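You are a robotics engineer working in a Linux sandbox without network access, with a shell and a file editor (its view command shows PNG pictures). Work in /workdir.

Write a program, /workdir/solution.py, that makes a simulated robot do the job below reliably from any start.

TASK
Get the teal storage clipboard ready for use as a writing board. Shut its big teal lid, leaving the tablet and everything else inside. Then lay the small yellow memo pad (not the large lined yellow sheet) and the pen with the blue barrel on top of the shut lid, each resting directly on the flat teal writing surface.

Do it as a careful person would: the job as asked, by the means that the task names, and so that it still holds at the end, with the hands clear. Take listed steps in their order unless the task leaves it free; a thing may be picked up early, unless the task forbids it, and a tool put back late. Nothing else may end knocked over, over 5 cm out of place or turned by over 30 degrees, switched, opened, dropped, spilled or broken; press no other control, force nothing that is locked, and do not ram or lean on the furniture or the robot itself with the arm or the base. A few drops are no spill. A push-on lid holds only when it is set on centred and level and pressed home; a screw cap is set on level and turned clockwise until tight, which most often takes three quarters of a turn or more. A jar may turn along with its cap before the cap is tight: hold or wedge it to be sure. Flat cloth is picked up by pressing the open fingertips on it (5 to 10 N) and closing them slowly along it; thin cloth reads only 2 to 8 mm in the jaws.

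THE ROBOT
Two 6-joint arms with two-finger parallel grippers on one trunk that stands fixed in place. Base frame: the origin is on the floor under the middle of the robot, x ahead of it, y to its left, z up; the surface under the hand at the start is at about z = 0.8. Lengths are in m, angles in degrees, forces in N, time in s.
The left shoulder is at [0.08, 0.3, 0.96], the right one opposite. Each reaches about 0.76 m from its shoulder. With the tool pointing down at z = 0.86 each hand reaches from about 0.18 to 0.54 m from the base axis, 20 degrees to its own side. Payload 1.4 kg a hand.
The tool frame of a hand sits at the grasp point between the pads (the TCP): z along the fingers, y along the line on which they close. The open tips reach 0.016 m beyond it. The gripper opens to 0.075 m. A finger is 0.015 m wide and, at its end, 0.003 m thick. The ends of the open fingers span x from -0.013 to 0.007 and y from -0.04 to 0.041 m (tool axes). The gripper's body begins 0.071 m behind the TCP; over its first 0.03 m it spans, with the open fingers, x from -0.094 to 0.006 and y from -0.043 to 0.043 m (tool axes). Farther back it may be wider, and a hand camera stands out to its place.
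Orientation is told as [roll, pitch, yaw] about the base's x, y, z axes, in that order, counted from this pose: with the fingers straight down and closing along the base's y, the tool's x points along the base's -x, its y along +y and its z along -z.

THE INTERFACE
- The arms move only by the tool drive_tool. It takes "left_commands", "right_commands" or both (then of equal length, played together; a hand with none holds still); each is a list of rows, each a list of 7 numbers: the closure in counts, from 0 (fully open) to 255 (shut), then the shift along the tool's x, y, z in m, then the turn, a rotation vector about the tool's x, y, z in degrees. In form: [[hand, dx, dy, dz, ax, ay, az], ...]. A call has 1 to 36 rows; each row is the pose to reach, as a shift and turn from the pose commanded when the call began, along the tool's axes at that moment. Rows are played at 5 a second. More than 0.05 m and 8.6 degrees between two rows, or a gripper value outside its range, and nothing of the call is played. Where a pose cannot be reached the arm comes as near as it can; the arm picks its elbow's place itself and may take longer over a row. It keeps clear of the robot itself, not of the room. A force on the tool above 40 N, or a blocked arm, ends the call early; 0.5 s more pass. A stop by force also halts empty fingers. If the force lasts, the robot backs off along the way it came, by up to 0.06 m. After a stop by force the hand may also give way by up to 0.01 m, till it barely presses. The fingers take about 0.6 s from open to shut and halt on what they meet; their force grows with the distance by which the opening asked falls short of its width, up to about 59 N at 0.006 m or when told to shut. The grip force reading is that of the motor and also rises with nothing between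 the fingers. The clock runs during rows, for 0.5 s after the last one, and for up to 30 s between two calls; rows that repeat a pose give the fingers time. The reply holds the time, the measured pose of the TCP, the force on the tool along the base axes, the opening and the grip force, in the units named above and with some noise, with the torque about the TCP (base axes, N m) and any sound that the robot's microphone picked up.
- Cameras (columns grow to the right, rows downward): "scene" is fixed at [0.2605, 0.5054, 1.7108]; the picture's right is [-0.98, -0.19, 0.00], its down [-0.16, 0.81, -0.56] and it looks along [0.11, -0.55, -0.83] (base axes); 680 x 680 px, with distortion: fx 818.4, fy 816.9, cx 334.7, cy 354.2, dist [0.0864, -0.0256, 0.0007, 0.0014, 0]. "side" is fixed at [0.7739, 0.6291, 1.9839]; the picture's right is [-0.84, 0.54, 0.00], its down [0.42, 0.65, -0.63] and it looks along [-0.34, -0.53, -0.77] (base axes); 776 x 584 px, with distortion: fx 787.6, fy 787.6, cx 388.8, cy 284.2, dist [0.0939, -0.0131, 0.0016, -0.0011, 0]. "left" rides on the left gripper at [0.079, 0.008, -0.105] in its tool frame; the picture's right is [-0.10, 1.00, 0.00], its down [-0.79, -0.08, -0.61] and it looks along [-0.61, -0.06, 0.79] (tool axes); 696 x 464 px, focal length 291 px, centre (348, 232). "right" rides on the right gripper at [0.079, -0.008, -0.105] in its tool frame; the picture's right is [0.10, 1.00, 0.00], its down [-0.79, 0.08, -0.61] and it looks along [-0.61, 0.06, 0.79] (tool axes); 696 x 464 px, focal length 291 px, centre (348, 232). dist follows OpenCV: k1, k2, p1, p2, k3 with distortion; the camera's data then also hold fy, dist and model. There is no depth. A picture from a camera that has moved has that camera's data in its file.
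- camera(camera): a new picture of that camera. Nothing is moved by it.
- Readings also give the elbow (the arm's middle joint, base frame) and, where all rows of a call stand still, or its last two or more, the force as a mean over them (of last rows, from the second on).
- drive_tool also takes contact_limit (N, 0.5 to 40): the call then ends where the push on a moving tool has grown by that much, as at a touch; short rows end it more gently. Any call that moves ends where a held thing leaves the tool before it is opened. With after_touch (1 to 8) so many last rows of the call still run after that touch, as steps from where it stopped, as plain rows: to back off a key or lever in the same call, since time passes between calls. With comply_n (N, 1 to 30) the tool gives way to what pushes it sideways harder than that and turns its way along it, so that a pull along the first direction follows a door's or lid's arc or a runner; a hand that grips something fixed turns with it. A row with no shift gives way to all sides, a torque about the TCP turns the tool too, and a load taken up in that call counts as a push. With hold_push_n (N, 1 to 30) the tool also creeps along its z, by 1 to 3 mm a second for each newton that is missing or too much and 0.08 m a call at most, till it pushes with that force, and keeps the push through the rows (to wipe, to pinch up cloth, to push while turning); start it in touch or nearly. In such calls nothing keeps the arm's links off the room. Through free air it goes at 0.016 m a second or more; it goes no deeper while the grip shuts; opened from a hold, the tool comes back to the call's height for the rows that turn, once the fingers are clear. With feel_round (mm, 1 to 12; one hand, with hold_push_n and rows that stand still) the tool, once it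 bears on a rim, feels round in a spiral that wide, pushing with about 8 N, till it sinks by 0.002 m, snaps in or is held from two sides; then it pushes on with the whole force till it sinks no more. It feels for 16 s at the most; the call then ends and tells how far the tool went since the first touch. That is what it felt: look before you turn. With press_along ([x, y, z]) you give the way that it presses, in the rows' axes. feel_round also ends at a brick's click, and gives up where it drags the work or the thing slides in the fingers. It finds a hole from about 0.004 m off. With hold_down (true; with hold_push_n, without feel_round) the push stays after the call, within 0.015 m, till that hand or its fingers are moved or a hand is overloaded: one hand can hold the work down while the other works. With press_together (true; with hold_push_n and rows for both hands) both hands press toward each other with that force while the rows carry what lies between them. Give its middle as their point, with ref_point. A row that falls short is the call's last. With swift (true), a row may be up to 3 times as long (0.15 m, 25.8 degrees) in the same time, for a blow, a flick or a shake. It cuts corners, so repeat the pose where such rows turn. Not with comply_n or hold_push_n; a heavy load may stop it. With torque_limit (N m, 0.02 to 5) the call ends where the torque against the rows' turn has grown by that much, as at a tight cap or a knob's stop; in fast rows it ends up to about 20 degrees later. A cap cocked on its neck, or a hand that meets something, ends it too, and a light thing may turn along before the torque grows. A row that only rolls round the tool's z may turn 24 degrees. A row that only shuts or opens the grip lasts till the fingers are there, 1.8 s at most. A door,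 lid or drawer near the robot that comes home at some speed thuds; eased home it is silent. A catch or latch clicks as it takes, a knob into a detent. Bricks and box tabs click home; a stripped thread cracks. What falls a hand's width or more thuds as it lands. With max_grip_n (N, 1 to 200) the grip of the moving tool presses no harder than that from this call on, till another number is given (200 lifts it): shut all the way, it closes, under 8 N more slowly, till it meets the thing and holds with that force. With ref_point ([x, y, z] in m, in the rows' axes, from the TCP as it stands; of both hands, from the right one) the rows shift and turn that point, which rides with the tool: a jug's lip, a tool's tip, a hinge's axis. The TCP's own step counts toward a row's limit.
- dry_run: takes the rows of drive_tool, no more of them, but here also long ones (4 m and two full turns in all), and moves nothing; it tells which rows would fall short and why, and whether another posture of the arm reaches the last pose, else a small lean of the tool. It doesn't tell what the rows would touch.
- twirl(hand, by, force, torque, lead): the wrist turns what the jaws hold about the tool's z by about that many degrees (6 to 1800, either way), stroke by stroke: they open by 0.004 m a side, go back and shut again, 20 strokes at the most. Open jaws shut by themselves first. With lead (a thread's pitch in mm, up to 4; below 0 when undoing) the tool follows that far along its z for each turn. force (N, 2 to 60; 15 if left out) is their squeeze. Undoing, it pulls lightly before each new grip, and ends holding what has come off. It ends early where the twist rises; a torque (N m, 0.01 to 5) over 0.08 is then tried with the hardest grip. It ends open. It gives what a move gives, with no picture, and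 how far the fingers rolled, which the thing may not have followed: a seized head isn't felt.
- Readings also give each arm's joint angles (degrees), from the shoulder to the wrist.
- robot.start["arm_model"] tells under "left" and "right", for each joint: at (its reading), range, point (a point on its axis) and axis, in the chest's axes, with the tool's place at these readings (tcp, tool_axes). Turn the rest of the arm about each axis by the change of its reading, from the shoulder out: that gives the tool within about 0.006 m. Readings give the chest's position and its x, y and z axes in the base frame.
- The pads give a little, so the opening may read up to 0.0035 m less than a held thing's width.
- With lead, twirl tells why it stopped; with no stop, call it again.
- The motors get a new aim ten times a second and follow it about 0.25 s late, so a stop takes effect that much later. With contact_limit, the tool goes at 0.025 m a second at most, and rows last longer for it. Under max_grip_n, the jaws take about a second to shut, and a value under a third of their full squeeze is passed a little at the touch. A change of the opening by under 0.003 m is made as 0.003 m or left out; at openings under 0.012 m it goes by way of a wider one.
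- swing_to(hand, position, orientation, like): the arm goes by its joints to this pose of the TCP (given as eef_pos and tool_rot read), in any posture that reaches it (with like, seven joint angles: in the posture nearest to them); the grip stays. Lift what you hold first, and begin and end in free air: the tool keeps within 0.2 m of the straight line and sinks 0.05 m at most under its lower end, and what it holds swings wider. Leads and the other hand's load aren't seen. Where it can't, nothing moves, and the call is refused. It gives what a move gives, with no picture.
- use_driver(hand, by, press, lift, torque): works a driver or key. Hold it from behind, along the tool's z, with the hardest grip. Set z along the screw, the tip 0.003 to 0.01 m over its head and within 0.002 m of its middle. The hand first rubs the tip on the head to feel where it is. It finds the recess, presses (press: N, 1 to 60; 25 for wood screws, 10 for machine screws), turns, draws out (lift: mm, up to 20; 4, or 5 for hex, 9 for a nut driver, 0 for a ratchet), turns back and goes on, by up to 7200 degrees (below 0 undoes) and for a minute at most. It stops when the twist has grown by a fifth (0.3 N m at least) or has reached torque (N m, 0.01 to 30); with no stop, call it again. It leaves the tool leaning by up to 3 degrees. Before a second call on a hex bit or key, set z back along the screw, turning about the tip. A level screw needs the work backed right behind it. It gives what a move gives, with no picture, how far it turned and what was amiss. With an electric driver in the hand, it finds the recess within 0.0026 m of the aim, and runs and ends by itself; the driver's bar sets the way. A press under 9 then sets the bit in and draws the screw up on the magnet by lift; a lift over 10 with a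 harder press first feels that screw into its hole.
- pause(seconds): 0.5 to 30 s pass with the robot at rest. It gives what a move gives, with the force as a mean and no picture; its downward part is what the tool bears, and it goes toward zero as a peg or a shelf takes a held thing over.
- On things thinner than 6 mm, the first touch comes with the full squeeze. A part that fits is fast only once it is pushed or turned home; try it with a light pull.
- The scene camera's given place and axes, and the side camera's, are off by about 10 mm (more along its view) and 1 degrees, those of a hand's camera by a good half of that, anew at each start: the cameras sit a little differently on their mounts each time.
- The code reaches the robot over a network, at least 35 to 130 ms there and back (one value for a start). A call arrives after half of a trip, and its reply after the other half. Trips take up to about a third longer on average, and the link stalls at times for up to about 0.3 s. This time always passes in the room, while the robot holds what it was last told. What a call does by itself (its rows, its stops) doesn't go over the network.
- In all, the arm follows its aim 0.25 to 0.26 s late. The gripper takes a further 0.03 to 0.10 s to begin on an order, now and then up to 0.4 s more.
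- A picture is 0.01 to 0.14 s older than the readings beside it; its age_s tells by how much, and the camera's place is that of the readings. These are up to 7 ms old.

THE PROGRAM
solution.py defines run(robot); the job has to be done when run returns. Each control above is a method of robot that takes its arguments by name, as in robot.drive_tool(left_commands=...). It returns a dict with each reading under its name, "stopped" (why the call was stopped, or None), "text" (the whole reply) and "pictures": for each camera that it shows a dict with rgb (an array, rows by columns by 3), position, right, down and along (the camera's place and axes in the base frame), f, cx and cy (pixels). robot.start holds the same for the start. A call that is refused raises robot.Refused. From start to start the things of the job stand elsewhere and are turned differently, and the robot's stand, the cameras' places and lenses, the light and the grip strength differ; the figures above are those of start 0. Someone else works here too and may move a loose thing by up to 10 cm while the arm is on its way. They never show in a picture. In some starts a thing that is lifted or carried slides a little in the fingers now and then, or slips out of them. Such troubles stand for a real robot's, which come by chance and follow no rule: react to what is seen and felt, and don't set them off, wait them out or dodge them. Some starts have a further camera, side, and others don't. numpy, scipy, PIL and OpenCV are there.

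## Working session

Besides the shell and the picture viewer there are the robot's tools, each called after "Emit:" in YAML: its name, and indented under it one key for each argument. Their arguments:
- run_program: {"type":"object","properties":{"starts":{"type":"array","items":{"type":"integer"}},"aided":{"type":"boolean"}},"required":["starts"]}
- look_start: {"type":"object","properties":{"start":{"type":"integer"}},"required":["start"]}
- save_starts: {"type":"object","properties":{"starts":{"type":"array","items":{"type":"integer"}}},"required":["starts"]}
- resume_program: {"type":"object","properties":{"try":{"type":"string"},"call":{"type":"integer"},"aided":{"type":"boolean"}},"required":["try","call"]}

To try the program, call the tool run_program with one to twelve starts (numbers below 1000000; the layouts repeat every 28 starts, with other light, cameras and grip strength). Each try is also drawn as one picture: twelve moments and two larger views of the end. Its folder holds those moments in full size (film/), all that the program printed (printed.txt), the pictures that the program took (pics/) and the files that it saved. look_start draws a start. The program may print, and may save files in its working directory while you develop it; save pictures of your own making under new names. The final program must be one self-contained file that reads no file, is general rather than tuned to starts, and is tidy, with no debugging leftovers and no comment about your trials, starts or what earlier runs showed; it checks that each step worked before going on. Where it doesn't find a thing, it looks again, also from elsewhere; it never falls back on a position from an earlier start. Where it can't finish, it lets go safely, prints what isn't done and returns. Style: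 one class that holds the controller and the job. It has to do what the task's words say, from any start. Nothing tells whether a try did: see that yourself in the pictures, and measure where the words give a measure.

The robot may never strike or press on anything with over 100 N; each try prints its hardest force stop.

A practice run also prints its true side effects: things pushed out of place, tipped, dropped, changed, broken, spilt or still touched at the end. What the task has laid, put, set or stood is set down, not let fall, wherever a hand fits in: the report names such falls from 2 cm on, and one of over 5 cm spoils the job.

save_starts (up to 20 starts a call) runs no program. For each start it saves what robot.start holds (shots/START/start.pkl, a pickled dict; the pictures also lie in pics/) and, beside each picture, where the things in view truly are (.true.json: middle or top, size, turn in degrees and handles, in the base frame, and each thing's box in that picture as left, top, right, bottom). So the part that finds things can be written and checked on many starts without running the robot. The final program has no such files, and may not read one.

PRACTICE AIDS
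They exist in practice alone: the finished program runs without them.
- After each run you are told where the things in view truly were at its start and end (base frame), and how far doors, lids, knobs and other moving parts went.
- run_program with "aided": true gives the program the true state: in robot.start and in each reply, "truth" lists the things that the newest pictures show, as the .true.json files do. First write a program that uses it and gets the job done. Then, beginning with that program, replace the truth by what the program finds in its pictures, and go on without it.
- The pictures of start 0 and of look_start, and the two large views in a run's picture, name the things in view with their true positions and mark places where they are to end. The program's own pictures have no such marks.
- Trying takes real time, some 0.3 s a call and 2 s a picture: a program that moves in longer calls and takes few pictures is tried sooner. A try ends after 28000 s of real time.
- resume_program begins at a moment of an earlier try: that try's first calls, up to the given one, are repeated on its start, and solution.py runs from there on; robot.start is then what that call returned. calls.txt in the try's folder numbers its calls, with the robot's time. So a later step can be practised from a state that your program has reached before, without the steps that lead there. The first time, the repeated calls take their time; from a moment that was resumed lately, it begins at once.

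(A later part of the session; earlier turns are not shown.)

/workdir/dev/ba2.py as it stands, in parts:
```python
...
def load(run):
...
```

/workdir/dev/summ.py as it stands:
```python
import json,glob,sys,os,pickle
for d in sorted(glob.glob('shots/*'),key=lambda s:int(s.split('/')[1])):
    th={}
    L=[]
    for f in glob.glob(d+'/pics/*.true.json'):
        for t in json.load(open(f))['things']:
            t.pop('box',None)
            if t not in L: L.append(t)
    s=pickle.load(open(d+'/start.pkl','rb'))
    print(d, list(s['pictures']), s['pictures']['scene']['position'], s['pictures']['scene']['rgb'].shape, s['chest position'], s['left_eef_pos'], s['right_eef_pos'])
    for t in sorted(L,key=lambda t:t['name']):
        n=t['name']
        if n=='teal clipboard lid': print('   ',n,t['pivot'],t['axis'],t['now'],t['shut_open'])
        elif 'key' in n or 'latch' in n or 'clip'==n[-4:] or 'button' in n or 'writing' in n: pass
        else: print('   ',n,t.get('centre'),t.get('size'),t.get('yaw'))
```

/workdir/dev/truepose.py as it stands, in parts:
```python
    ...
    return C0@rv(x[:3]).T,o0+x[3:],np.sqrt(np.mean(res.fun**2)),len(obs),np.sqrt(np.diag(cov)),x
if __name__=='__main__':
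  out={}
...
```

```bash
cd /workdir && sed -n 60,96p solution.py; cat dev/geom.py; cat runs/004_start2/out.txt | cut -c1-220; python3 dev/summ.py | cut -c1-250 | head -40
```

```text
            e=np.r_[p-pp,0.3*Rot.from_matrix(R@RR.T).as_rotvec()]
            if np.linalg.norm(e)<1e-4: break
            A=np.array([np.r_[np.cross(a,pp-o),0.3*a] for o,a in J]).T
            d=np.degrees(A.T@np.linalg.solve(A@A.T+1e-4*np.eye(6),e))
            d*=min(1,20/np.abs(d).max())
            q=np.clip(q+d,s.rng[:,0],s.rng[:,1])
        return q,np.linalg.norm(e)
def out(s,*a): print(*a,file=open('out.txt','a'))
X.out=out
def lidpose(pv,th,bx,gam,beta,r):
    t=np.radians(th);u=np.array([0,-np.cos(t),np.sin(t)]);n=np.array([0,np.sin(t),np.cos(t)]);g=np.radians(gam);b=np.radians(beta)
    z=(-u*np.cos(g)+n*np.sin(g))*np.cos(b)+np.array([1,0,0])*np.sin(b)
    return pv+[bx,0,0]+r*u,frame(z,n*np.cos(g)+u*np.sin(g))
def run(robot):
    x=X(robot);arm=Arm(robot.start,'right');H='right'
    def margin(q): return np.delete(np.minimum(q-arm.rng[:,0],arm.rng[:,1]-q),2).min()
    def state(c='side'):
        rep=x.cam(c); x.out('    ',[(t['name'],t.get('now'),t['centre'],t.get('yaw'),t.get('tilt')) for t in rep['truth'] if t['name'] in('teal clipboard lid','teal storage clipboard','memo pad','blue ballpoint pen')]); return rep
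    try:
        pv=np.array(x.truth(robot.start,'teal clipboard lid')[0]['pivot'])-[.025,0,0]
        x.go('left',[((.36,.40,.93),rpy([0,0,15]))],tag='aside')
        x.go(H,[((.32,-.28,1.01),rpy([0,0,0]))],hold=1,tag='P1'); x.cam(H,'P1')
        x.go(H,[((.50,-.28,.98),rpy([0,-15,0]))],hold=1,tag='P2'); x.cam(H,'P2')
        x.go(H,[((.42,-.12,1.05),rpy([0,-40,55]))],hold=1,tag='P3'); x.cam(H,'P3')
        L=lambda th,g,r: lidpose(pv,th,-.085,g,25,r)
        x.go(H,[L(75,35,.32),L(91,42,.31)],hold=1,tag='P4'); x.cam(H,'P4'); state()
        x.go(H,[L(91,42,.215)],step=.015,hold=1,tag='in'); x.cam(H,'in'); state()
        for a in[(72,26,.215),(55,12,.218),(40,0,.22),(25,-12,.225),(14,-22,.228),(12,-22,.25),(12,-22,.285)]:
            x.go(H,[L(*a)],step=.012,tag='a%d'%a[0]); x.cam(H,'arc'); state()
        c=pv+[0,-.1235,0];c[2]=.8
        x.go(H,[(c+[0,-.17,.17],rpy([0,-10,45]))],hold=1,tag='P5'); x.cam(H,'P5'); state()
        R=rpy([0,0,35]);p=c+[0,-.1,.044]
        x.go(H,[(p+[0,0,.03],R)],g=255,tag='over'); x.cam(H,'over')
        for d in[0,.006,.012,.02,.03,.04,.05,.06]:
            rep=x.go(H,[(p-[0,0,d],R)],step=.006,hold=2,tag='press')
            if 'click' in rep['text'] or rep['right_ft_force'][2]>27: break
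        state()
from truepose import *
np.set_printoptions(precision=1)
MOUNT=np.array([.07955,-.0087,-.1052]);MR=Rot.from_matrix([[.0975,.9952,0],[-.787,.0773,-.6122],[-.6093,.0597,.7907]]).as_matrix()
CAL={0:([.1,-.3,0],[-1.2,4.2,3.9]),6:([-.1,0,-.2],[-1.8,9.8,5.4]),8:([-.2,.3,.3],[3.7,-11.4,7.9]),9:([.5,-.1,0],[-4.4,4.4,1.])}
def ray(s,u):
    Rm=MR@rv(np.radians(CAL[s][0])).T
    return MOUNT+np.array(CAL[s][1])/1000,Rm.T@[(u[0]-347.5)/291.4,(u[1]-231.5)/291.4,1]
def tri(obs):
    A=np.zeros((3,3));b=np.zeros(3)
    for s,u,dy in obs:
        o,d=ray(s,u);d/=np.linalg.norm(d);M=np.eye(3)-np.outer(d,d);A+=M;b+=M@(o-[0,dy,0])
    return np.linalg.solve(A,b)*1000
for a,b in[((497.5,365),(426,360)),((489,339),(422.5,337.5)),((427.5,360),(352.5,356))]: print(tri([(0,a,.0185),(0,b,0)]))
tiles=[]
for s in CAL:
    L=[d for d in pickle.load(open(f'runs/003_start{s}/log.pkl','rb')) if d['tag']=='cam p']
    I=np.array([cv2.GaussianBlur(d['pictures']['right']['rgb'],(0,0),.6) for d in L]).astype(np.float32)
    red=np.percentile((I[...,0]-I[...,1]),75,axis=0);m=(red<28).astype(np.uint8)
    for sg in(-1,1):
        sub=m.copy();sub[:150]=0;sub[:,:(200 if sg<0 else 350)]=0;sub[:,(340 if sg<0 else 500):]=0
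        ys,xs=np.nonzero(sub);k=ys<ys.min()+3;u=(xs[k].mean(),ys.min()-.5)
        o,d=ray(s,u);print(s,sg,u,'at z=.0155',(o+d*(.0155-o[2])/d[2])*1000)
        if s==0:
            for v in(3,6,12,24,36,50,70,100,130):
                row=np.nonzero(m[ys.min()+v,20:670])[0]+20;row=row[(row-342)*sg>0];row=row[abs(row-u[0])<v*1.3+5]
                o,d=ray(s,(row.max()+.5 if sg<0 else row.min()-.5,ys.min()+v));inner=(o+d*(sg*.0375-o[1])/d[1])*1000
                o,d=ray(s,(row.min()-.5 if sg<0 else row.max()+.5,ys.min()+v));print('     inner',inner,'outer at x=4',(o+d*(.004-o[0])/d[0])*1000)
# overhead views of the shut clipboard and the pen
L=pickle.load(open('runs/004_start0/log.pkl','rb'));arm=Arm(L[0],'right');dq=np.array([-.6,-.7,0,1.2,1.2,-1,2.5])
def cam(d):
    p,R=arm.fk(np.array(d['readings']['right_joint angles'])+dq);p=p+[.0104,-.0005,-.0003]
    return MR@rv(np.radians(CAL[0][0])).T@R.T,p+R@(MOUNT+np.array(CAL[0][1])/1000)
B=rv([0,0,np.radians(-1)]);c=np.array([.371,-.002,.8])
def rectify(d,f,us,vs):
    C,o=cam(d);U,V=np.meshgrid(us,vs);P=f(U.ravel(),V.ravel());uv=(proj(P,C,o,d['pictures']['right'])-.5).reshape(*U.shape,2).astype(np.float32)
    im=cv2.remap(d['pictures']['right']['rgb'][:,:,::-1].copy(),uv,None,cv2.INTER_CUBIC)
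    for i,u in enumerate(us):
        if abs(u/.02-round(u/.02))<1e-3: im[::6,i]=255;cv2.putText(im,'%d'%round(u*100),(i,12),0,.4,(0,255,255))
    for i,u in enumerate(vs):
        if abs(u/.02-round(u/.02))<1e-3: im[i,::6]=255;cv2.putText(im,'%d'%round(u*100),(0,i),0,.4,(0,255,255))
    return im
T={}
for d in L: T.setdefault(d['tag'],[]).append(d)
us=np.arange(-.2,.2,.0005)
a=rectify(T['cam P5'][0],lambda u,v:c+np.c_[u,v,0*u+.028]@B.T,us,np.arange(-.14,.14,.0005))
b=rectify(T['cam P3'][0],lambda u,v:c+np.c_[u,.1235+v*.0175,v+.017]@B.T,us,np.arange(-.02,.26,.0005)[:560])
ax=rv([0,0,np.radians(-12)]);e=rectify(T['cam hover'][1],lambda u,v:np.array([.531,-.188,.805])+np.c_[u,v,0*u]@ax.T,np.arange(-.1,.1,.000125),np.arange(-.012,.012,.000125))
cv2.imwrite('dev/m0.png',np.vstack([np.hstack([a[:560],b]),e]))
aside left t 1.4 n 4 cmd [0.36 0.4  0.93] err [-1.8 -0.6 -6. ] [-0.2  1.1  0.2] F [3.8, 0.3, -1.2] gap 0.075 None 1.1s
P1 right t 3.2 n 6 cmd [ 0.32 -0.28  1.01] err [-0.8 -1.2 -4.4] [0.1 0.8 0.2] F [-0.7, -0.5, -1.1] gap 0.075 None 1.3s
P2 right t 5.5 n 8 cmd [ 0.5  -0.28  0.98] err [-3.7  2.3  1.5] [ 0.1  0.2 -0.2] F [-7.1, 0.4, -2.8] gap 0.075 None 1.5s
P3 right t 8.3 n 10 cmd [ 0.42 -0.12  1.05] err [ 1.7 -0.9 -3.3] [-0.2  0.7 -0.7] F [2.5, 0.2, 1.1] gap 0.075 None 2.0s
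P4 right t 11.8 n 14 cmd [0.338  0.1764 1.127 ] err [-0.7    -1.3102  4.1472] [ 0.5 -0.4  0.6] F [-5.4, -9.1, -7.0] gap 0.075 None 2.4s
     [('teal clipboard lid', 91.0, [0.449, 0.182, 0.941], None, None), ('memo pad', None, [0.474, -0.157, 0.804], -12.0, 0), ('blue ballpoint pen', None, [0.555, -0.27, 0.805], 33.0, 0), ('teal storage clipboard', None, 
in right t 14.3 n 8 cmd [0.338  0.1748 1.032 ] err [ 0.1     0.7477 -7.0673] [-0.9  0.6  0.4] F [5.0, 6.3, 2.6] gap 0.075 None 1.6s
     [('teal clipboard lid', 91.0, [0.449, 0.182, 0.941], None, None), ('memo pad', None, [0.474, -0.157, 0.804], -12.0, 0), ('blue ballpoint pen', None, [0.555, -0.27, 0.805], 33.0, 0), ('teal storage clipboard', None, 
a72 right t 16.3 n 6 cmd [0.338  0.1046 1.0215] err [ 0.2     1.1387 -3.9772] [-0.8  0.6 -0.3] F [3.6, 4.9, 1.7] gap 0.075 None 2.4s
     [('teal clipboard lid', 61.2, [0.448, 0.119, 0.93], None, None), ('memo pad', None, [0.474, -0.157, 0.804], -12.0, 0), ('blue ballpoint pen', None, [0.555, -0.27, 0.805], 33.0, 0), ('teal storage clipboard', None, [
a55 right t 18.4 n 6 cmd [0.338  0.046  0.9956] err [-2.3    -0.9603 -8.4751] [-1.5  1.3 -0.5] F [5.0, 6.2, 0.9] gap 0.075 None 3.2s
     [('teal clipboard lid', 43.7, [0.447, 0.087, 0.909], None, None), ('memo pad', None, [0.474, -0.157, 0.804], -12.0, 0), ('blue ballpoint pen', None, [0.555, -0.27, 0.805], 33.0, 0), ('memo pad', None, [0.313, -0.009
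a40 right t 20.2 n 5 cmd [0.338  0.0025 0.9584] err [-2.3    -2.0702 -8.4133] [-1.4  1.8 -0.2] F [2.6, 1.5, 0.5] gap 0.075 None 2.9s
     [('teal clipboard lid', 29.8, [0.447, 0.068, 0.886], None, None), ('memo pad', None, [0.474, -0.157, 0.804], -12.0, 0), ('blue ballpoint pen', None, [0.555, -0.27, 0.805], 33.0, 0), ('memo pad', None, [0.313, -0.009
a25 right t 22.0 n 5 cmd [ 0.338  -0.0329  0.9121] err [-2.5    -1.7807 -1.8891] [-0.8  1.  -0.4] F [1.4, 0.0, 2.1] gap 0.075 None 3.1s
     [('teal clipboard lid', 16.8, [0.446, 0.055, 0.861], None, None), ('memo pad', None, [0.474, -0.157, 0.804], -12.0, 0), ('blue ballpoint pen', None, [0.555, -0.27, 0.805], 33.0, 0), ('memo pad', None, [0.313, -0.009
a14 right t 23.7 n 4 cmd [ 0.338  -0.0502  0.8722] err [-1.8    -1.4726 -1.6582] [-0.9  1.  -0.6] F [0.0, 0.8, 2.3] gap 0.075 None 2.7s
     [('teal clipboard lid', 5.9, [0.446, 0.049, 0.839], None, None), ('memo pad', None, [0.474, -0.157, 0.804], -12.0, 0), ('blue ballpoint pen', None, [0.555, -0.27, 0.805], 33.0, 0), ('memo pad', None, [0.313, -0.009,
a12 right t 24.9 n 2 cmd [ 0.338  -0.0735  0.869 ] err [-0.3     0.5369  0.2221] [-0.4  0.7 -0.3] F [-0.1, 0.6, 0.6] gap 0.075 None 1.7s
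     [('teal clipboard lid', 1.2, [0.446, 0.047, 0.829], None, None), ('memo pad', None, [0.474, -0.157, 0.804], -12.0, 0), ('blue ballpoint pen', None, [0.555, -0.27, 0.805], 33.0, 0), ('memo pad', None, [0.313, -0.009,
a12 right t 26.4 n 3 cmd [ 0.338  -0.1078  0.8763] err [ 2.7     1.2721 -0.1548] [-0.2 -0.1 -0.4] F [3.1, 1.9, -1.5] gap 0.075 None 0.9s
     [('teal clipboard lid', 1.2, [0.446, 0.047, 0.829], None, None), ('memo pad', None, [0.474, -0.157, 0.804], -12.0, 0), ('blue ballpoint pen', None, [0.555, -0.27, 0.805], 33.0, 0), ('memo pad', None, [0.313, -0.009,
P5 right t 29.6 n 12 cmd [ 0.423  -0.1225  0.97  ] err [-0.6 -1.2  1.7] [ 0.4 -0.4 -0.5] F [-5.6, -3.0, -2.9] gap 0.075 None 2.3s
     [('teal clipboard lid', 1.2, [0.446, 0.047, 0.829], None, None), ('memo pad', None, [0.474, -0.157, 0.804], -12.0, 0), ('blue ballpoint pen', None, [0.555, -0.27, 0.805], 33.0, 0), ('memo pad', None, [0.313, -0.009,
over right t 31.3 n 4 cmd [ 0.423  -0.0525  0.874 ] err [-0.2 -0.4  2.3] [ 0.4 -0.2  0.4] F [1.1, -0.6, -0.1] gap 0.0 None 1.2s
press right t 33.6 n 8 cmd [ 0.423  -0.0525  0.844 ] err [1.8 0.4 5.8] [ 0.6 -0.5  0.4] F [2.0, 0.7, 1.7] gap 0.0 None 1.6s
press right t 35.0 n 4 cmd [ 0.423  -0.0525  0.838 ] err [ 2.2  0.6 10.1] [ 0.5 -0.6  0.3] F [2.0, 0.9, 3.5] gap 0.0 None 1.9s
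press right t 36.5 n 4 cmd [ 0.423  -0.0525  0.832 ] err [ 2.   0.4 14.3] [ 0.6 -0.7  0.3] F [2.3, 1.3, 4.7] gap 0.0 None 2.7s
press right t 37.9 n 4 cmd [ 0.423  -0.0525  0.824 ] err [ 2.2  0.3 19.4] [ 0.7 -0.8  0.3] F [3.1, 1.8, 8.2] gap 0.0 None 2.4s
     ['heard: click']
     [('teal clipboard lid', -0.0, [0.446, 0.047, 0.826], None, None), ('memo pad', None, [0.474, -0.157, 0.804], -12.0, 0), ('blue ballpoint pen', None, [0.555, -0.27, 0.805], 33.0, 0), ('teal storage clipboard', None, 
up right t 39.2 n 3 cmd [ 0.423  -0.0525  0.904 ] err [ 0.4 -0.9  0.1] [ 0.2 -0.1  0.4] F [-6.6, -4.8, -2.5] gap 0.0 None 1.4s
P6 right t 41.3 n 7 cmd [ 0.42 -0.25  0.97] err [ 2.1  0.4 -3.7] [-0.3  0.4  0.2] F [6.9, 1.1, 1.1] gap 0.0748 None 1.6s
     [('teal clipboard lid', -0.0, [0.446, 0.047, 0.826], None, None), ('memo pad', None, [0.474, -0.157, 0.804], -12.0, 0), ('blue ballpoint pen', None, [0.555, -0.27, 0.805], 33.0, 0), ('memo pad', None, [0.313, -0.009
memo pad (0, 0, array([16.3059, 53.3114,  0.    , 64.5638, 62.1226, 90.    , 28.3053]))
hover right t 45.0 n 5 cmd [ 0.474 -0.157  0.876] err [-1.2 -2.2  2.7] [0.  0.1 0.1] F [0.2, -0.6, 0.2] gap 0.0748 None 2.4s
low right t 46.8 n 5 cmd [ 0.474 -0.157  0.846] err [ 2.5 -0.9  7.1] [ 0.2 -0.8  0.1] F [0.7, -0.3, 2.0] gap 0.0748 None 1.3s
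low2 right t 48.7 n 6 cmd [ 0.4715 -0.1561  0.8239] err [ 2.6 -1.1  6.7] [ 0.3 -0.7  0.1] F [-0.2, -0.7, 1.7] gap 0.0748 None 1.3s
down right t 50.5 n 6 cmd [ 0.4714 -0.1559  0.8023] err [ 3.  -0.5 14.2] [ 0.3 -0.7  0.1] F [2.5, 0.0, 5.4] gap 0.0748 None 1.4s
   at [0.0004 0.0006 0.0005]
ease right t 51.4 n 1 cmd [ 0.4714 -0.1559  0.8123] err [ 3.  -0.6  4.6] [ 0.3 -0.7  0.1] F [2.1, 0.8, 3.6] gap 0.0748 None 0.7s
grip right t 54.2 n 4 cmd [ 0.4714 -0.1559  0.8123] err [ 2.6 -0.3  4.4] [ 0.3 -0.6  0. ] F [1.0, 0.0, 1.8] gap 0.0548 None 2.6s
   at [0.     0.0008 0.0007] 17.0
lift right t 55.9 n 5 cmd [ 0.474 -0.157  0.871] err [-2.6 -0.8 -9.8] [-0.2  1.2  0. ] F [0.5, -0.3, -1.6] gap 0.0548 None 1.9s
     [('teal clipboard lid', -0.0, [0.446, 0.047, 0.826], None, None), ('memo pad', None, [0.472, -0.156, 0.848], -12.0, 2), ('blue ballpoint pen', None, [0.555, -0.27, 0.805], 33.0, 0), ('teal storage clipboard', None, 
carry right t 59.0 n 11 cmd [0.368  0.0175 0.871 ] err [ 1.2 -0.7  2.3] [ 0.2 -0.  -0.1] F [-9.4, -8.6, -3.0] gap 0.0548 None 3.4s
set right t 61.5 n 9 cmd [0.368  0.0175 0.832 ] err [ 2.   1.5 13.4] [ 0.7 -0.3 -0. ] F [3.4, 4.1, 5.3] gap 0.0548 None 3.7s
     [('teal clipboard lid', -0.0, [0.446, 0.047, 0.826], None, None), ('memo pad', None, [0.37, 0.022, 0.833], 15.0, 0), ('blue ballpoint pen', None, [0.555, -0.27, 0.805], 33.0, 0), ('teal storage clipboard', None, [0.
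ease right t 62.5 n 1 cmd [0.368  0.0175 0.844 ] err [1.2 1.7 2.1] [ 0.6 -0.4 -0. ] F [4.1, 2.6, -0.2] gap 0.0548 None 1.9s
open right t 63.9 n 3 cmd [0.368  0.0175 0.844 ] err [ 2.3 -3.4  3. ] [-0.3 -0.4 -0. ] F [1.5, -0.6, -0.1] gap 0.0748 None 2.4s
lift right t 65.8 n 6 cmd [0.368  0.0175 0.904 ] err [ 0.8 -3.6 -6.7] [-0.9  0.1  0.1] F [-7.8, -7.2, -3.1] gap 0.0748 None 2.0s
     [('teal clipboard lid', -0.0, [0.446, 0.047, 0.826], None, None), ('memo pad', None, [0.37, 0.023, 0.832], 15.0, 0), ('blue ballpoint pen', None, [0.555, -0.27, 0.805], 33.0, 0), ('teal storage clipboard', None, [0.
P6 right t 68.7 n 10 cmd [ 0.42 -0.25  0.97] err [-1.4 -0.1 -6. ] [-0.4  0.9 -0.1] F [-0.2, 0.6, -3.4] gap 0.0748 None 2.1s
     [('teal clipboard lid', -0.0, [0.446, 0.047, 0.826], None, None), ('memo pad', None, [0.37, 0.023, 0.832], 15.0, 0), ('blue ballpoint pen', None, [0.555, -0.27, 0.805], 33.0, 0), ('memo pad', None, [0.312, -0.009, 0
blue ballpoint pen (10, 0, array([  4.1132,  58.632 ,   0.    ,  53.6089,  58.9804,  85.1894, -28.5164]))
hover right t 73.0 n 6 cmd [ 0.5527 -0.2715  0.8758] err [-0.7699  1.0132  3.4431] [-0.2 -0.2 -0.1] F [-6.6, 0.1, -0.6] gap 0.0448 None 2.7s
low right t 74.5 n 4 cmd [ 0.5527 -0.2715  0.8458] err [0.6301 1.4132 7.7431] [ 0.1 -0.5 -0.1] F [-1.4, -0.2, 0.2] gap 0.0358 None 1.1s
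low2 right t 76.4 n 6 cmd [ 0.552  -0.2729  0.823 ] err [2.4603 1.2264 8.2862] [ 0.1 -0.7 -0.3] F [0.7, -0.5, 1.2] gap 0.0358 None 1.3s
down right t 78.2 n 6 cmd [ 0.5502 -0.2727  0.8005] err [ 3.1904  0.9396 15.3292] [ 0.  -0.8 -0.3] F [5.7, 0.6, 6.1] gap 0.0358 None 1.4s
   at [ 0.0007 -0.0003  0.    ]
ease right t 79.2 n 1 cmd [ 0.5502 -0.2727  0.8105] err [3.1904 0.7396 5.7292] [ 0.1 -0.7 -0.3] F [1.4, -0.4, 2.6] gap 0.0358 None 0.7s
grip right t 82.4 n 4 cmd [ 0.5502 -0.2727  0.8105] err [1.7904 1.6396 5.3292] [ 0.4 -0.5 -0.2] F [-0.5, -0.1, 0.6] gap 0.0094 None 2.9s
   at [-0.0007  0.0004  0.    ] 34.7
lift right t 84.3 n 6 cmd [ 0.5527 -0.2715  0.8708] err [-1.7699  1.2132 -6.9569] [ 0.3  0.8 -0.2] F [-3.6, -0.1, -2.4] gap 0.0094 None 2.0s
     [('teal clipboard lid', -0.0, [0.446, 0.047, 0.826], None, None), ('memo pad', None, [0.37, 0.023, 0.832], 15.0, 0), ('blue ballpoint pen', None, [0.552, -0.267, 0.852], 34.0, 1), ('teal storage clipboard', None, [0
carry right t 87.9 n 17 cmd [0.477  0.0449 0.8708] err [ 17.7762 -75.3988   2.9431] [ 0.3 -0.3 -8.6] F [-3.8, -3.3, 1.0] gap 0.0094 None 3.9s
     ["right hand out of reach, approached as far as the arm can: row 14 (row 14: the arm can't take that pose from this posture; short by 0.019 m and 2.0 degrees)"]
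set right t 90.5 n 9 cmd [0.477  0.0449 0.8318] err [ 18.0762 -75.0988  12.1431] [ 0.3 -0.3 -8.6] F [9.0, 6.8, 6.2] gap 0.009 None 3.6s
     [('teal clipboard lid', -0.0, [0.446, 0.047, 0.826], None, None), ('memo pad', None, [0.37, 0.023, 0.832], 15.0, 0), ('blue ballpoint pen', None, [0.497, -0.025, 0.833], 62.0, 1), ('teal storage clipboard', None, [0
ease right t 91.5 n 1 cmd [0.477  0.0449 0.8438] err [ 16.2762 -76.2988   1.4431] [-0.   0.2 -8.6] F [-7.4, -5.1, -0.8] gap 0.0094 None 1.4s
open right t 92.9 n 3 cmd [0.477  0.0449 0.8438] err [ 16.3762 -76.0988   1.6431] [-0.   0.2 -8.6] F [-6.7, -4.3, -1.0] gap 0.0364 None 1.3s
lift right t 94.1 n 5 cmd [0.477  0.0449 0.9038] err [ 20.2762 -73.9988 -25.4569] [ 0.9 -1.1 -8.6] F [-1.8, -0.9, 1.8] gap 0.0364 None 0.9s
     ['right hand out of reach, approached as far as the arm can: row 3 (row 3: joint 4 at its end (1 is at the shoulder); short by 0.006 m and 0.0 degrees)']
     [('teal clipboard lid', -0.0, [0.446, 0.047, 0.826], None, None), ('memo pad', None, [0.37, 0.023, 0.832], 15.0, 0), ('blue ballpoint pen', None, [0.495, -0.027, 0.833], 61.0, 0), ('teal storage clipboard', None, [0
P6 right t 97.2 n 11 cmd [ 0.42 -0.25  0.97] err [-23.9 -63.3 -32.9] [ 0.4  0.1 -8.2] F [7.9, -0.8, 2.3] gap 0.075 None 2.1s
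shots/0 ['scene', 'right', 'left', 'side'] [0.2605 0.5054 1.7108] (680, 680, 3) [0.0001, 0.0, 0.9599] [0.3986, 0.2975, 0.8858] [0.3974, -0.3006, 0.8844]
    blue ballpoint pen [0.531, -0.188, 0.805] [0.13, 0.012, 0.01] -12.0
    lab request pad [0.375, 0.565, 0.805] [0.108, 0.14, 0.01] -84.0
    memo pad [0.422, -0.275, 0.804] [0.096, 0.056, 0.009] 168.0
    memo pad [0.263, -0.059, 0.807] [0.096, 0.056, 0.009] -91.0
    pen pot [0.665, 0.47, 0.849] [0.08, 0.08, 0.098] -90.0
    tablet [0.42, -0.002, 0.81] [0.184, 0.254, 0.014] -90.0
    teal clipboard lid [0.398, 0.121, 0.817] [-1.0, 0.02, 0.0] 91.0 [0.0, 110.0]
    teal storage clipboard [0.371, -0.002, 0.814] [0.245, 0.363, 0.028] -91.0
    visit form [0.395, -0.492, 0.8] None None
shots/1 ['scene', 'right', 'left', 'side'] [0.7971 0.4387 1.723 ] (680, 680, 3) [0.0, -0.0, 0.9597] [0.3979, 0.3013, 0.8854] [0.3971, -0.3015, 0.8842]
    black ballpoint pen [0.32, -0.011, 0.808] [0.13, 0.012, 0.01] -90.0
    blue ballpoint pen [0.555, -0.355, 0.805] [0.13, 0.012, 0.01] -6.0
    lab request pad [0.475, 0.565, 0.805] [0.108, 0.14, 0.01] -84.0
    memo pad [0.554, -0.192, 0.804] [0.096, 0.056, 0.009] -174.0
    memo pad [0.363, -0.059, 0.807] [0.096, 0.056, 0.009] -91.0
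    pen pot [0.765, 0.47, 0.849] [0.08, 0.08, 0.098] -90.0
    tablet [0.52, -0.002, 0.81] [0.184, 0.254, 0.014] -90.0
    teal clipboard lid [0.498, 0.121, 0.817] [-1.0, 0.02, 0.0] 91.0 [0.0, 110.0]
    teal clipboard pen flap [0.308, 0.0, 0.825] None None
    teal storage clipboard [0.471, -0.002, 0.814] [0.245, 0.363, 0.028] -91.0
    touch stylus [0.301, -0.021, 0.807] [0.124, 0.01, 0.008] 88.0
    visit form [0.495, -0.492, 0.8] None None
shots/2 ['scene', 'right', 'left', 'side'] [1.0879 0.3315 1.5124] (680, 680, 3) [-0.0001, 0.0001, 0.96] [0.3973, 0.3037, 0.8849] [0.3962, -0.2987, 0.8843]
    black ballpoint pen [0.27, 0.039, 0.808] [0.13, 0.012, 0.01] -90.0
    blue ballpoint pen [0.555, -0.27, 0.805] [0.13, 0.012, 0.01] 33.0
    memo pad [0.474, -0.157, 0.804] [0.096, 0.056, 0.009] -12.0
    memo pad [0.313, -0.009, 0.807] [0.096, 0.056, 0.009] -91.0
    tablet [0.47, 0.048, 0.81] [0.184, 0.254, 0.014] -90.0
    teal clipboard lid [0.448, 0.171, 0.817] [-1.0, 0.02, 0.0] 91.0 [0.0, 110.0]
    teal clipboard pen flap [0.258, 0.05, 0.825] None None
    teal storage clipboard [0.421, 0.048, 0.814] [0.245, 0.363, 0.028] -91.0
    visit form [0.445, -0.442, 0.8] None None
shots/3 ['scene', 'right', 'left', 'side'] [ 0.8112 -0.2046  1.7218] (680, 680, 3) [0.0, 0.0001, 0.9599] [0.3996, 0.3017, 0.8851] [0.3937, -0.3006, 0.8842]
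    black ballpoint pen [0.22, 0.039, 0.808] [0.13, 0.012, 0.01] -90.0
    blue ballpoint pen [0.533, -0.17, 0.805] [0.13, 0.012, 0.01] 105.0
    lab request pad [0.375, 0.615, 0.805] [0.108, 0.14, 0.01] -84.0
    memo pad [0.345, -0.153, 0.804] [0.096, 0.056, 0.009] -34.0
    tablet [0.42, 0.048, 0.81] [0.184, 0.254, 0.014] -90.0
    teal clipboard lid [0.398, 0.171, 0.817] [-1.0, 0.02, 0.0] 91.0 [0.0, 110.0]
```

```bash
cd /workdir && cat > dev/mont.py <<'E'
import sys,pickle,numpy as np,cv2
def montage(ims,cols,scale=1.0,labels=None):
    h=max(i.shape[0] for i in ims);w=max(i.shape[1] for i in ims)
    rows=(len(ims)+cols-1)//cols
    M=np.zeros((rows*h,cols*w,3),np.uint8)
    for k,i in enumerate(ims):
        y,x=k//cols*h,k%cols*w
        M[y:y+i.shape[0],x:x+i.shape[1]]=i
        if labels: cv2.putText(M,str(labels[k]),(x+5,y+25),0,.9,(255,0,255),2)
    return cv2.resize(M,None,fx=scale,fy=scale,interpolation=cv2.INTER_AREA)
if __name__=='__main__':
    L=pickle.load(open(sys.argv[1],'rb'))
    ims=[(d['tag'],p['rgb']) for d in L if 'pictures' in d for c,p in d['pictures'].items() if c=='right']
    cv2.imwrite('dev/m0.png',montage([i for t,i in ims],5,.55,[t for t,i in ims])[...,::-1])
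E
python3 dev/mont.py runs/004_start11/log.pkl
```

```text
(no output)
```

View /workdir/dev/m0.png

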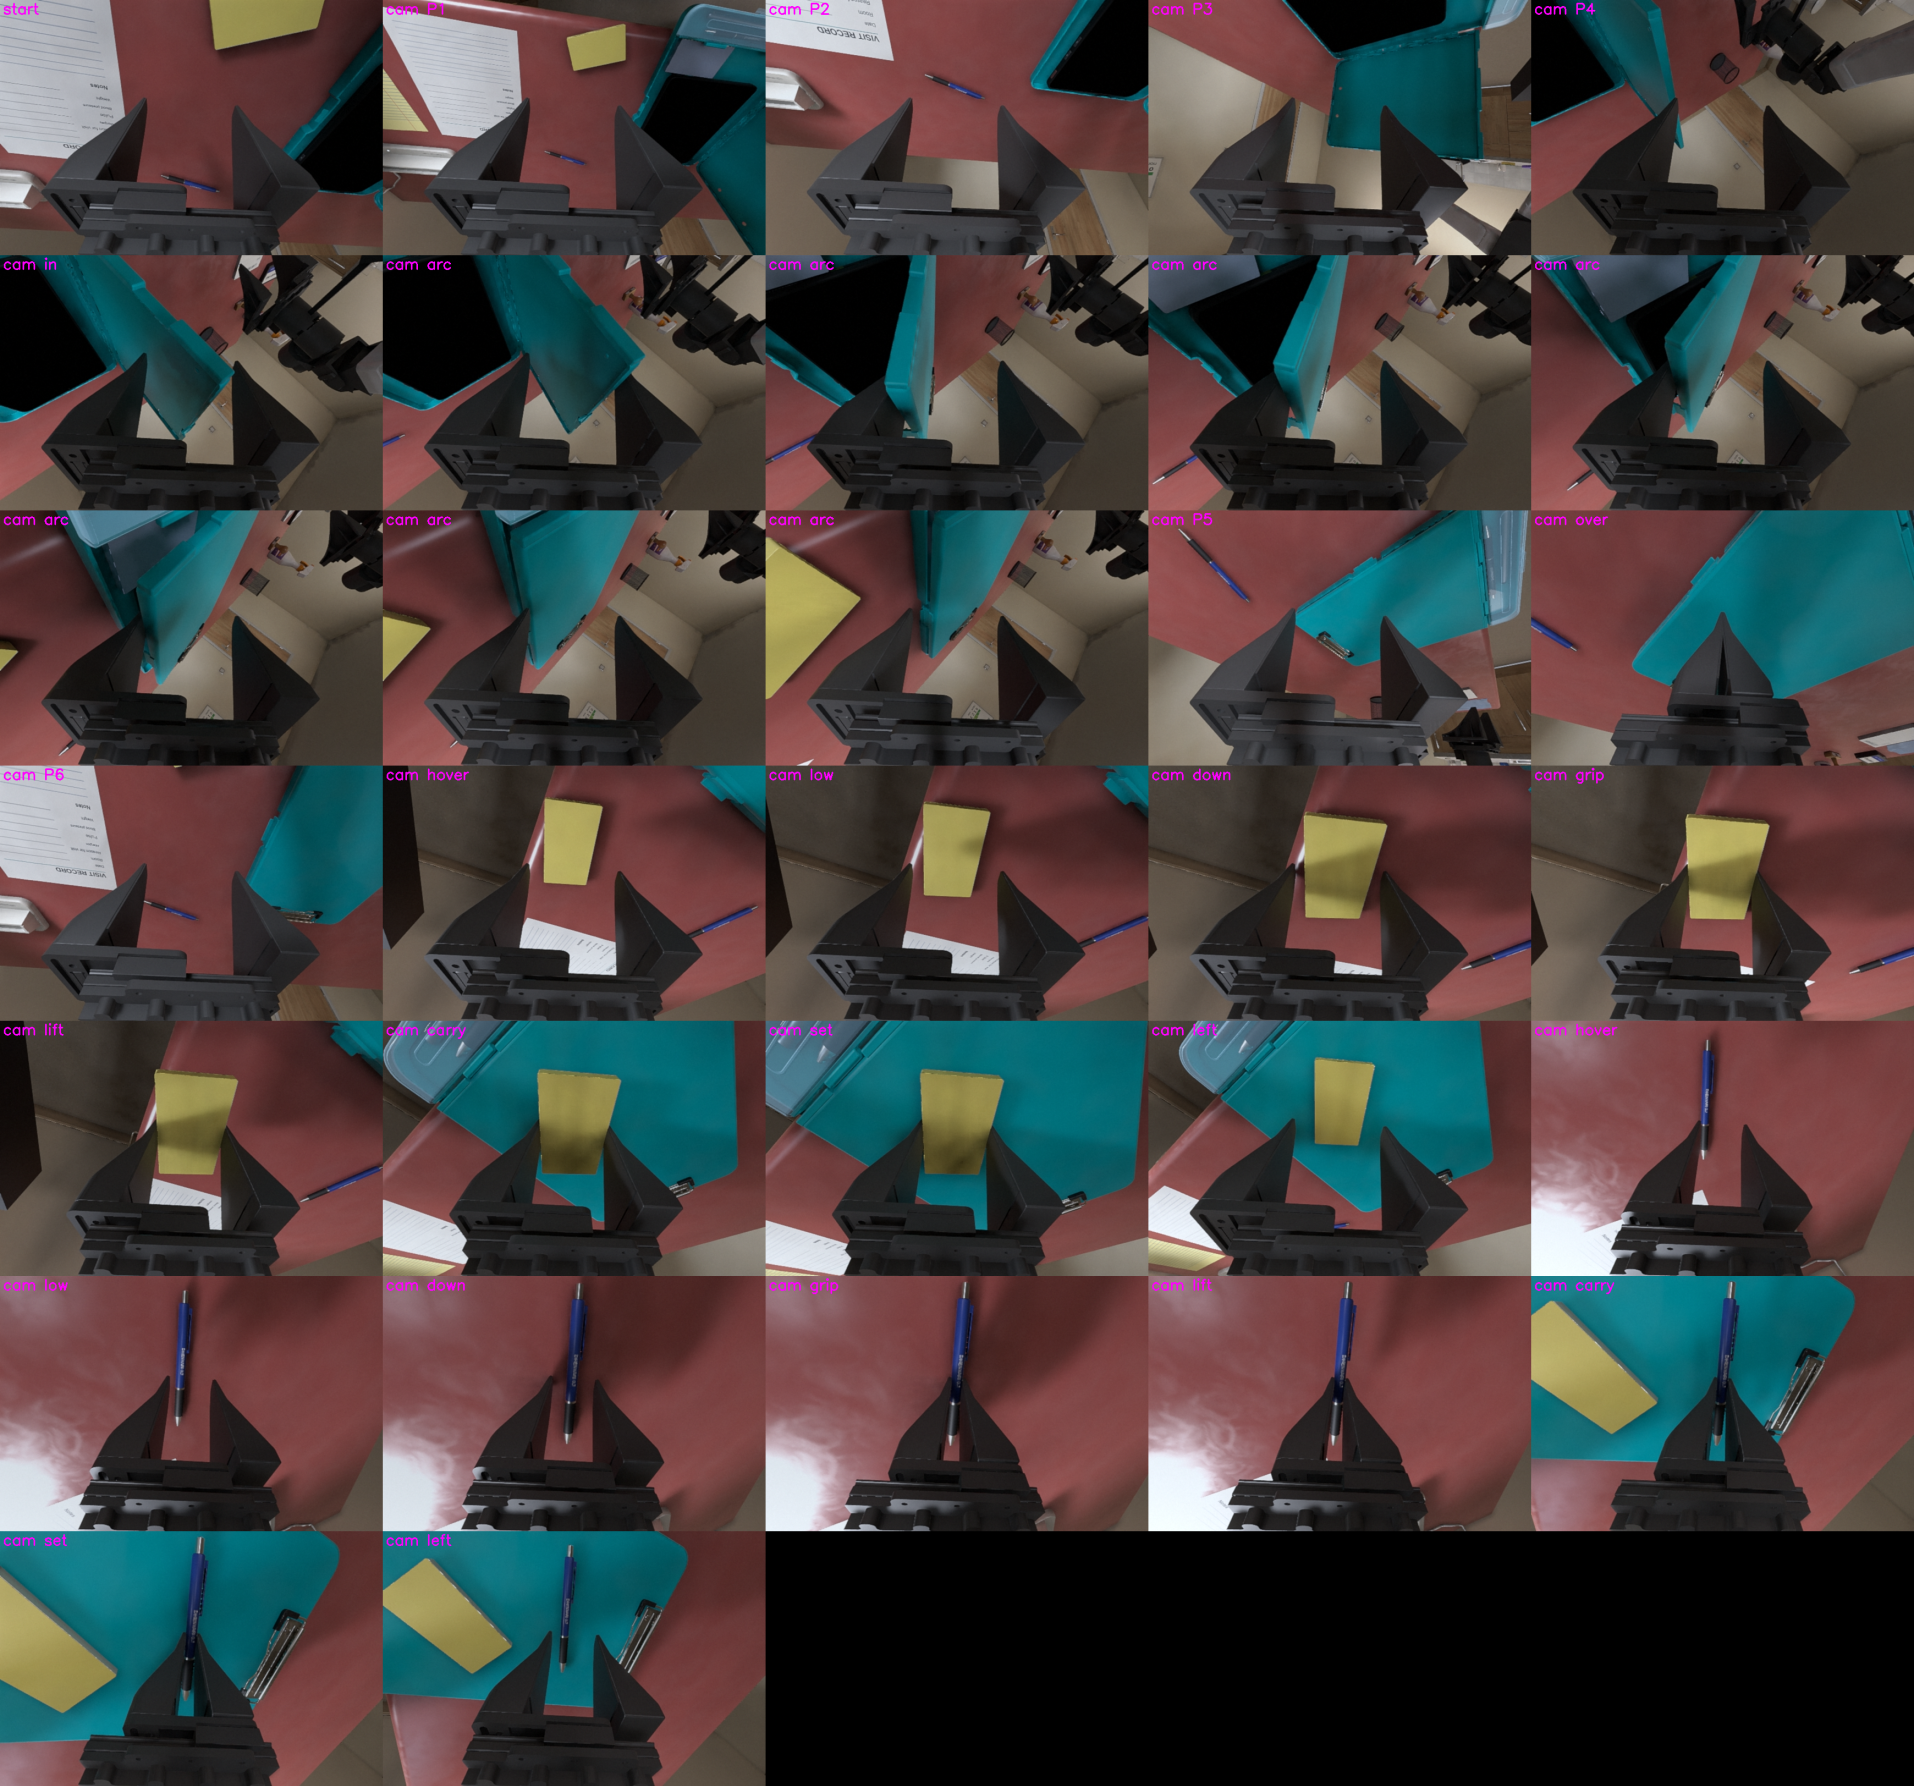

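View /workdir/start0/pics/000_scene.png

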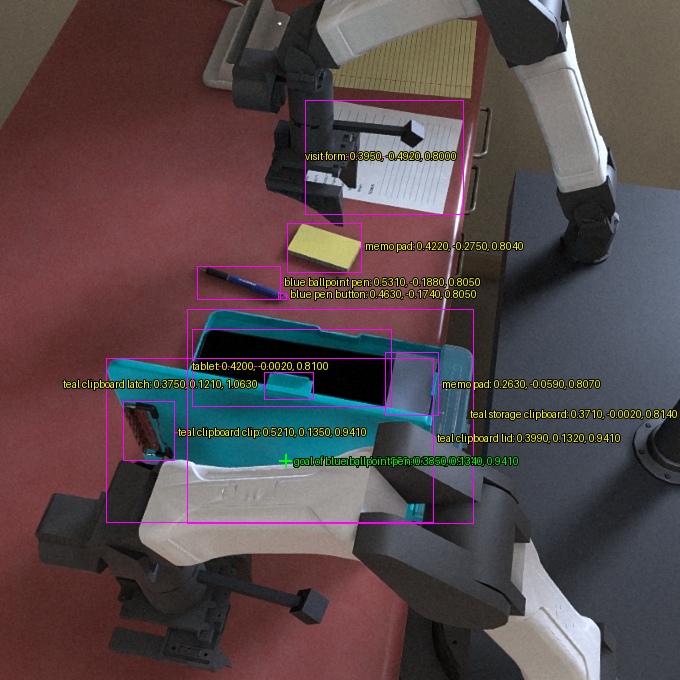

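Emit:
save_starts:
  starts: [28,29,30,31,32,33,34,35,36,37,38,39,40,41,56,57,58,59,60,61]

```text
shots/28: start.pkl, pics/000_scene.true.json, pics/000_right.true.json, pics/000_left.true.json, pics/000_side.true.json
shots/29: start.pkl, pics/000_scene.true.json, pics/000_right.true.json, pics/000_left.true.json, pics/000_side.true.json
shots/30: start.pkl, pics/000_scene.true.json, pics/000_right.true.json, pics/000_left.true.json, pics/000_side.true.json
shots/31: start.pkl, pics/000_scene.true.json, pics/000_right.true.json, pics/000_left.true.json, pics/000_side.true.json
shots/32: start.pkl, pics/000_scene.true.json, pics/000_right.true.json, pics/000_left.true.json, pics/000_side.true.json
shots/33: start.pkl, pics/000_scene.true.json, pics/000_right.true.json, pics/000_left.true.json, pics/000_side.true.json
shots/34: start.pkl, pics/000_scene.true.json, pics/000_right.true.json, pics/000_left.true.json, pics/000_side.true.json
shots/35: start.pkl, pics/000_scene.true.json, pics/000_right.true.json, pics/000_left.true.json, pics/000_side.true.json
shots/36: start.pkl, pics/000_scene.true.json, pics/000_right.true.json, pics/000_left.true.json, pics/000_side.true.json
shots/37: start.pkl, pics/000_scene.true.json, pics/000_right.true.json, pics/000_left.true.json, pics/000_side.true.json
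shots/38: start.pkl, pics/000_scene.true.json, pics/000_right.true.json, pics/000_left.true.json, pics/000_side.true.json
shots/39: start.pkl, pics/000_scene.true.json, pics/000_right.true.json, pics/000_left.true.json, pics/000_side.true.json
shots/40: start.pkl, pics/000_scene.true.json, pics/000_right.true.json, pics/000_left.true.json, pics/000_side.true.json
shots/41: start.pkl, pics/000_scene.true.json, pics/000_right.true.json, pics/000_left.true.json, pics/000_side.true.json
shots/56: start.pkl, pics/000_scene.true.json, pics/000_right.true.json, pics/000_left.true.json, pics/000_side.true.json
shots/57: start.pkl, pics/000_scene.true.json, pics/000_right.true.json, pics/000_left.true.json, pics/000_side.true.json
shots/58: start.pkl, pics/000_scene.true.json, pics/000_right.true.json, pics/000_left.true.json, pics/000_side.true.json
shots/59: start.pkl, pics/000_scene.true.json, pics/000_right.true.json, pics/000_left.true.json, pics/000_side.true.json
shots/60: start.pkl, pics/000_scene.true.json, pics/000_right.true.json, pics/000_left.true.json, pics/000_side.true.json
shots/61: start.pkl, pics/000_scene.true.json, pics/000_right.true.json, pics/000_left.true.json, pics/000_side.true.json
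```

Emit:
save_starts:
  starts: [62,63,64,65,66,67,68,69,84,85,86,87,88,89,90,91,92,93,94,95]

```text
shots/62: start.pkl, pics/000_scene.true.json, pics/000_right.true.json, pics/000_left.true.json, pics/000_side.true.json
shots/63: start.pkl, pics/000_scene.true.json, pics/000_right.true.json, pics/000_left.true.json, pics/000_side.true.json
shots/64: start.pkl, pics/000_scene.true.json, pics/000_right.true.json, pics/000_left.true.json, pics/000_side.true.json
shots/65: start.pkl, pics/000_scene.true.json, pics/000_right.true.json, pics/000_left.true.json, pics/000_side.true.json
shots/66: start.pkl, pics/000_scene.true.json, pics/000_right.true.json, pics/000_left.true.json, pics/000_side.true.json
shots/67: start.pkl, pics/000_scene.true.json, pics/000_right.true.json, pics/000_left.true.json, pics/000_side.true.json
shots/68: start.pkl, pics/000_scene.true.json, pics/000_right.true.json, pics/000_left.true.json, pics/000_side.true.json
shots/69: start.pkl, pics/000_scene.true.json, pics/000_right.true.json, pics/000_left.true.json, pics/000_side.true.json
shots/84: start.pkl, pics/000_scene.true.json, pics/000_right.true.json, pics/000_left.true.json, pics/000_side.true.json
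shots/85: start.pkl, pics/000_scene.true.json, pics/000_right.true.json, pics/000_left.true.json, pics/000_side.true.json
shots/86: start.pkl, pics/000_scene.true.json, pics/000_right.true.json, pics/000_left.true.json, pics/000_side.true.json
shots/87: start.pkl, pics/000_scene.true.json, pics/000_right.true.json, pics/000_left.true.json, pics/000_side.true.json
shots/88: start.pkl, pics/000_scene.true.json, pics/000_right.true.json, pics/000_left.true.json, pics/000_side.true.json
shots/89: start.pkl, pics/000_scene.true.json, pics/000_right.true.json, pics/000_left.true.json, pics/000_side.true.json
shots/90: start.pkl, pics/000_scene.true.json, pics/000_right.true.json, pics/000_left.true.json, pics/000_side.true.json
shots/91: start.pkl, pics/000_scene.true.json, pics/000_right.true.json, pics/000_left.true.json, pics/000_side.true.json
shots/92: start.pkl, pics/000_scene.true.json, pics/000_right.true.json, pics/000_left.true.json, pics/000_side.true.json
shots/93: start.pkl, pics/000_scene.true.json, pics/000_right.true.json, pics/000_left.true.json, pics/000_side.true.json
shots/94: start.pkl, pics/000_scene.true.json, pics/000_right.true.json, pics/000_left.true.json, pics/000_side.true.json
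shots/95: start.pkl, pics/000_scene.true.json, pics/000_right.true.json, pics/000_left.true.json, pics/000_side.true.json
```

```bash
cd /workdir && cat > dev/t1.py <<'E'
import os,pickle,numpy as np,cv2
from mont import montage
S=sorted(int(s) for s in os.listdir('shots'))
ims=[pickle.load(open(f'shots/{s}/start.pkl','rb'))['pictures']['right']['rgb'] for s in S]
print({i.shape for i in ims})
cv2.imwrite('dev/m0.png',montage(ims,7,.4,S)[...,::-1])
st=pickle.load(open('shots/0/start.pkl','rb'));print(st['arm_model']['right']);print({k:v for k,v in st['pictures']['right'].items() if k!='rgb'})
E
python3 dev/t1.py
```

```text
{(464, 696, 3)}
{'at': [-0.29, 26.71, 0.0, 93.4, 59.72, 89.56, -0.38], 'range': [[-148.0, 173.0], [-88.0, 118.0], [0.0, 0.0], [2.0, 175.0], [-88.0, 88.0], [2.0, 178.0], [-118.0, 118.0]], 'point': [[0.06, -0.3, -0.0409], [0.08, -0.3001, 0.0], [0.08, -0.3001, 0.0], [0.1986, -0.3007, 0.2358], [0.4407, -0.3019, 0.1648], [0.4804, -0.3021, 0.091], [0.441, -0.3016, 0.0555]], 'axis': [[0.0, 0.0, 1.0], [0.005, 1.0, 0.0], [0.0, 0.0, 0.0], [0.005, 1.0, 0.0], [0.005, 1.0, 0.0], [-1.0, 0.005, -0.0029], [0.003, 0.0077, -1.0]], 'slides': [False, False, False, False, False, False, False], 'tcp': [0.3974, -0.3007, -0.0756], 'tool_axes': [[-1.0, -0.0016, -0.003], [-0.0016, 1.0, 0.0077], [0.003, 0.0077, -1.0]]}
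{'position': array([ 0.3176, -0.3102,  0.9891]), 'right': array([-0.0992,  0.9951,  0.0072]), 'down': array([0.785 , 0.0738, 0.6151]), 'along': array([ 0.6116,  0.0666, -0.7884]), 'f': 291.4, 'cx': 348.0, 'cy': 232.0, 'age_s': 0.119}
```

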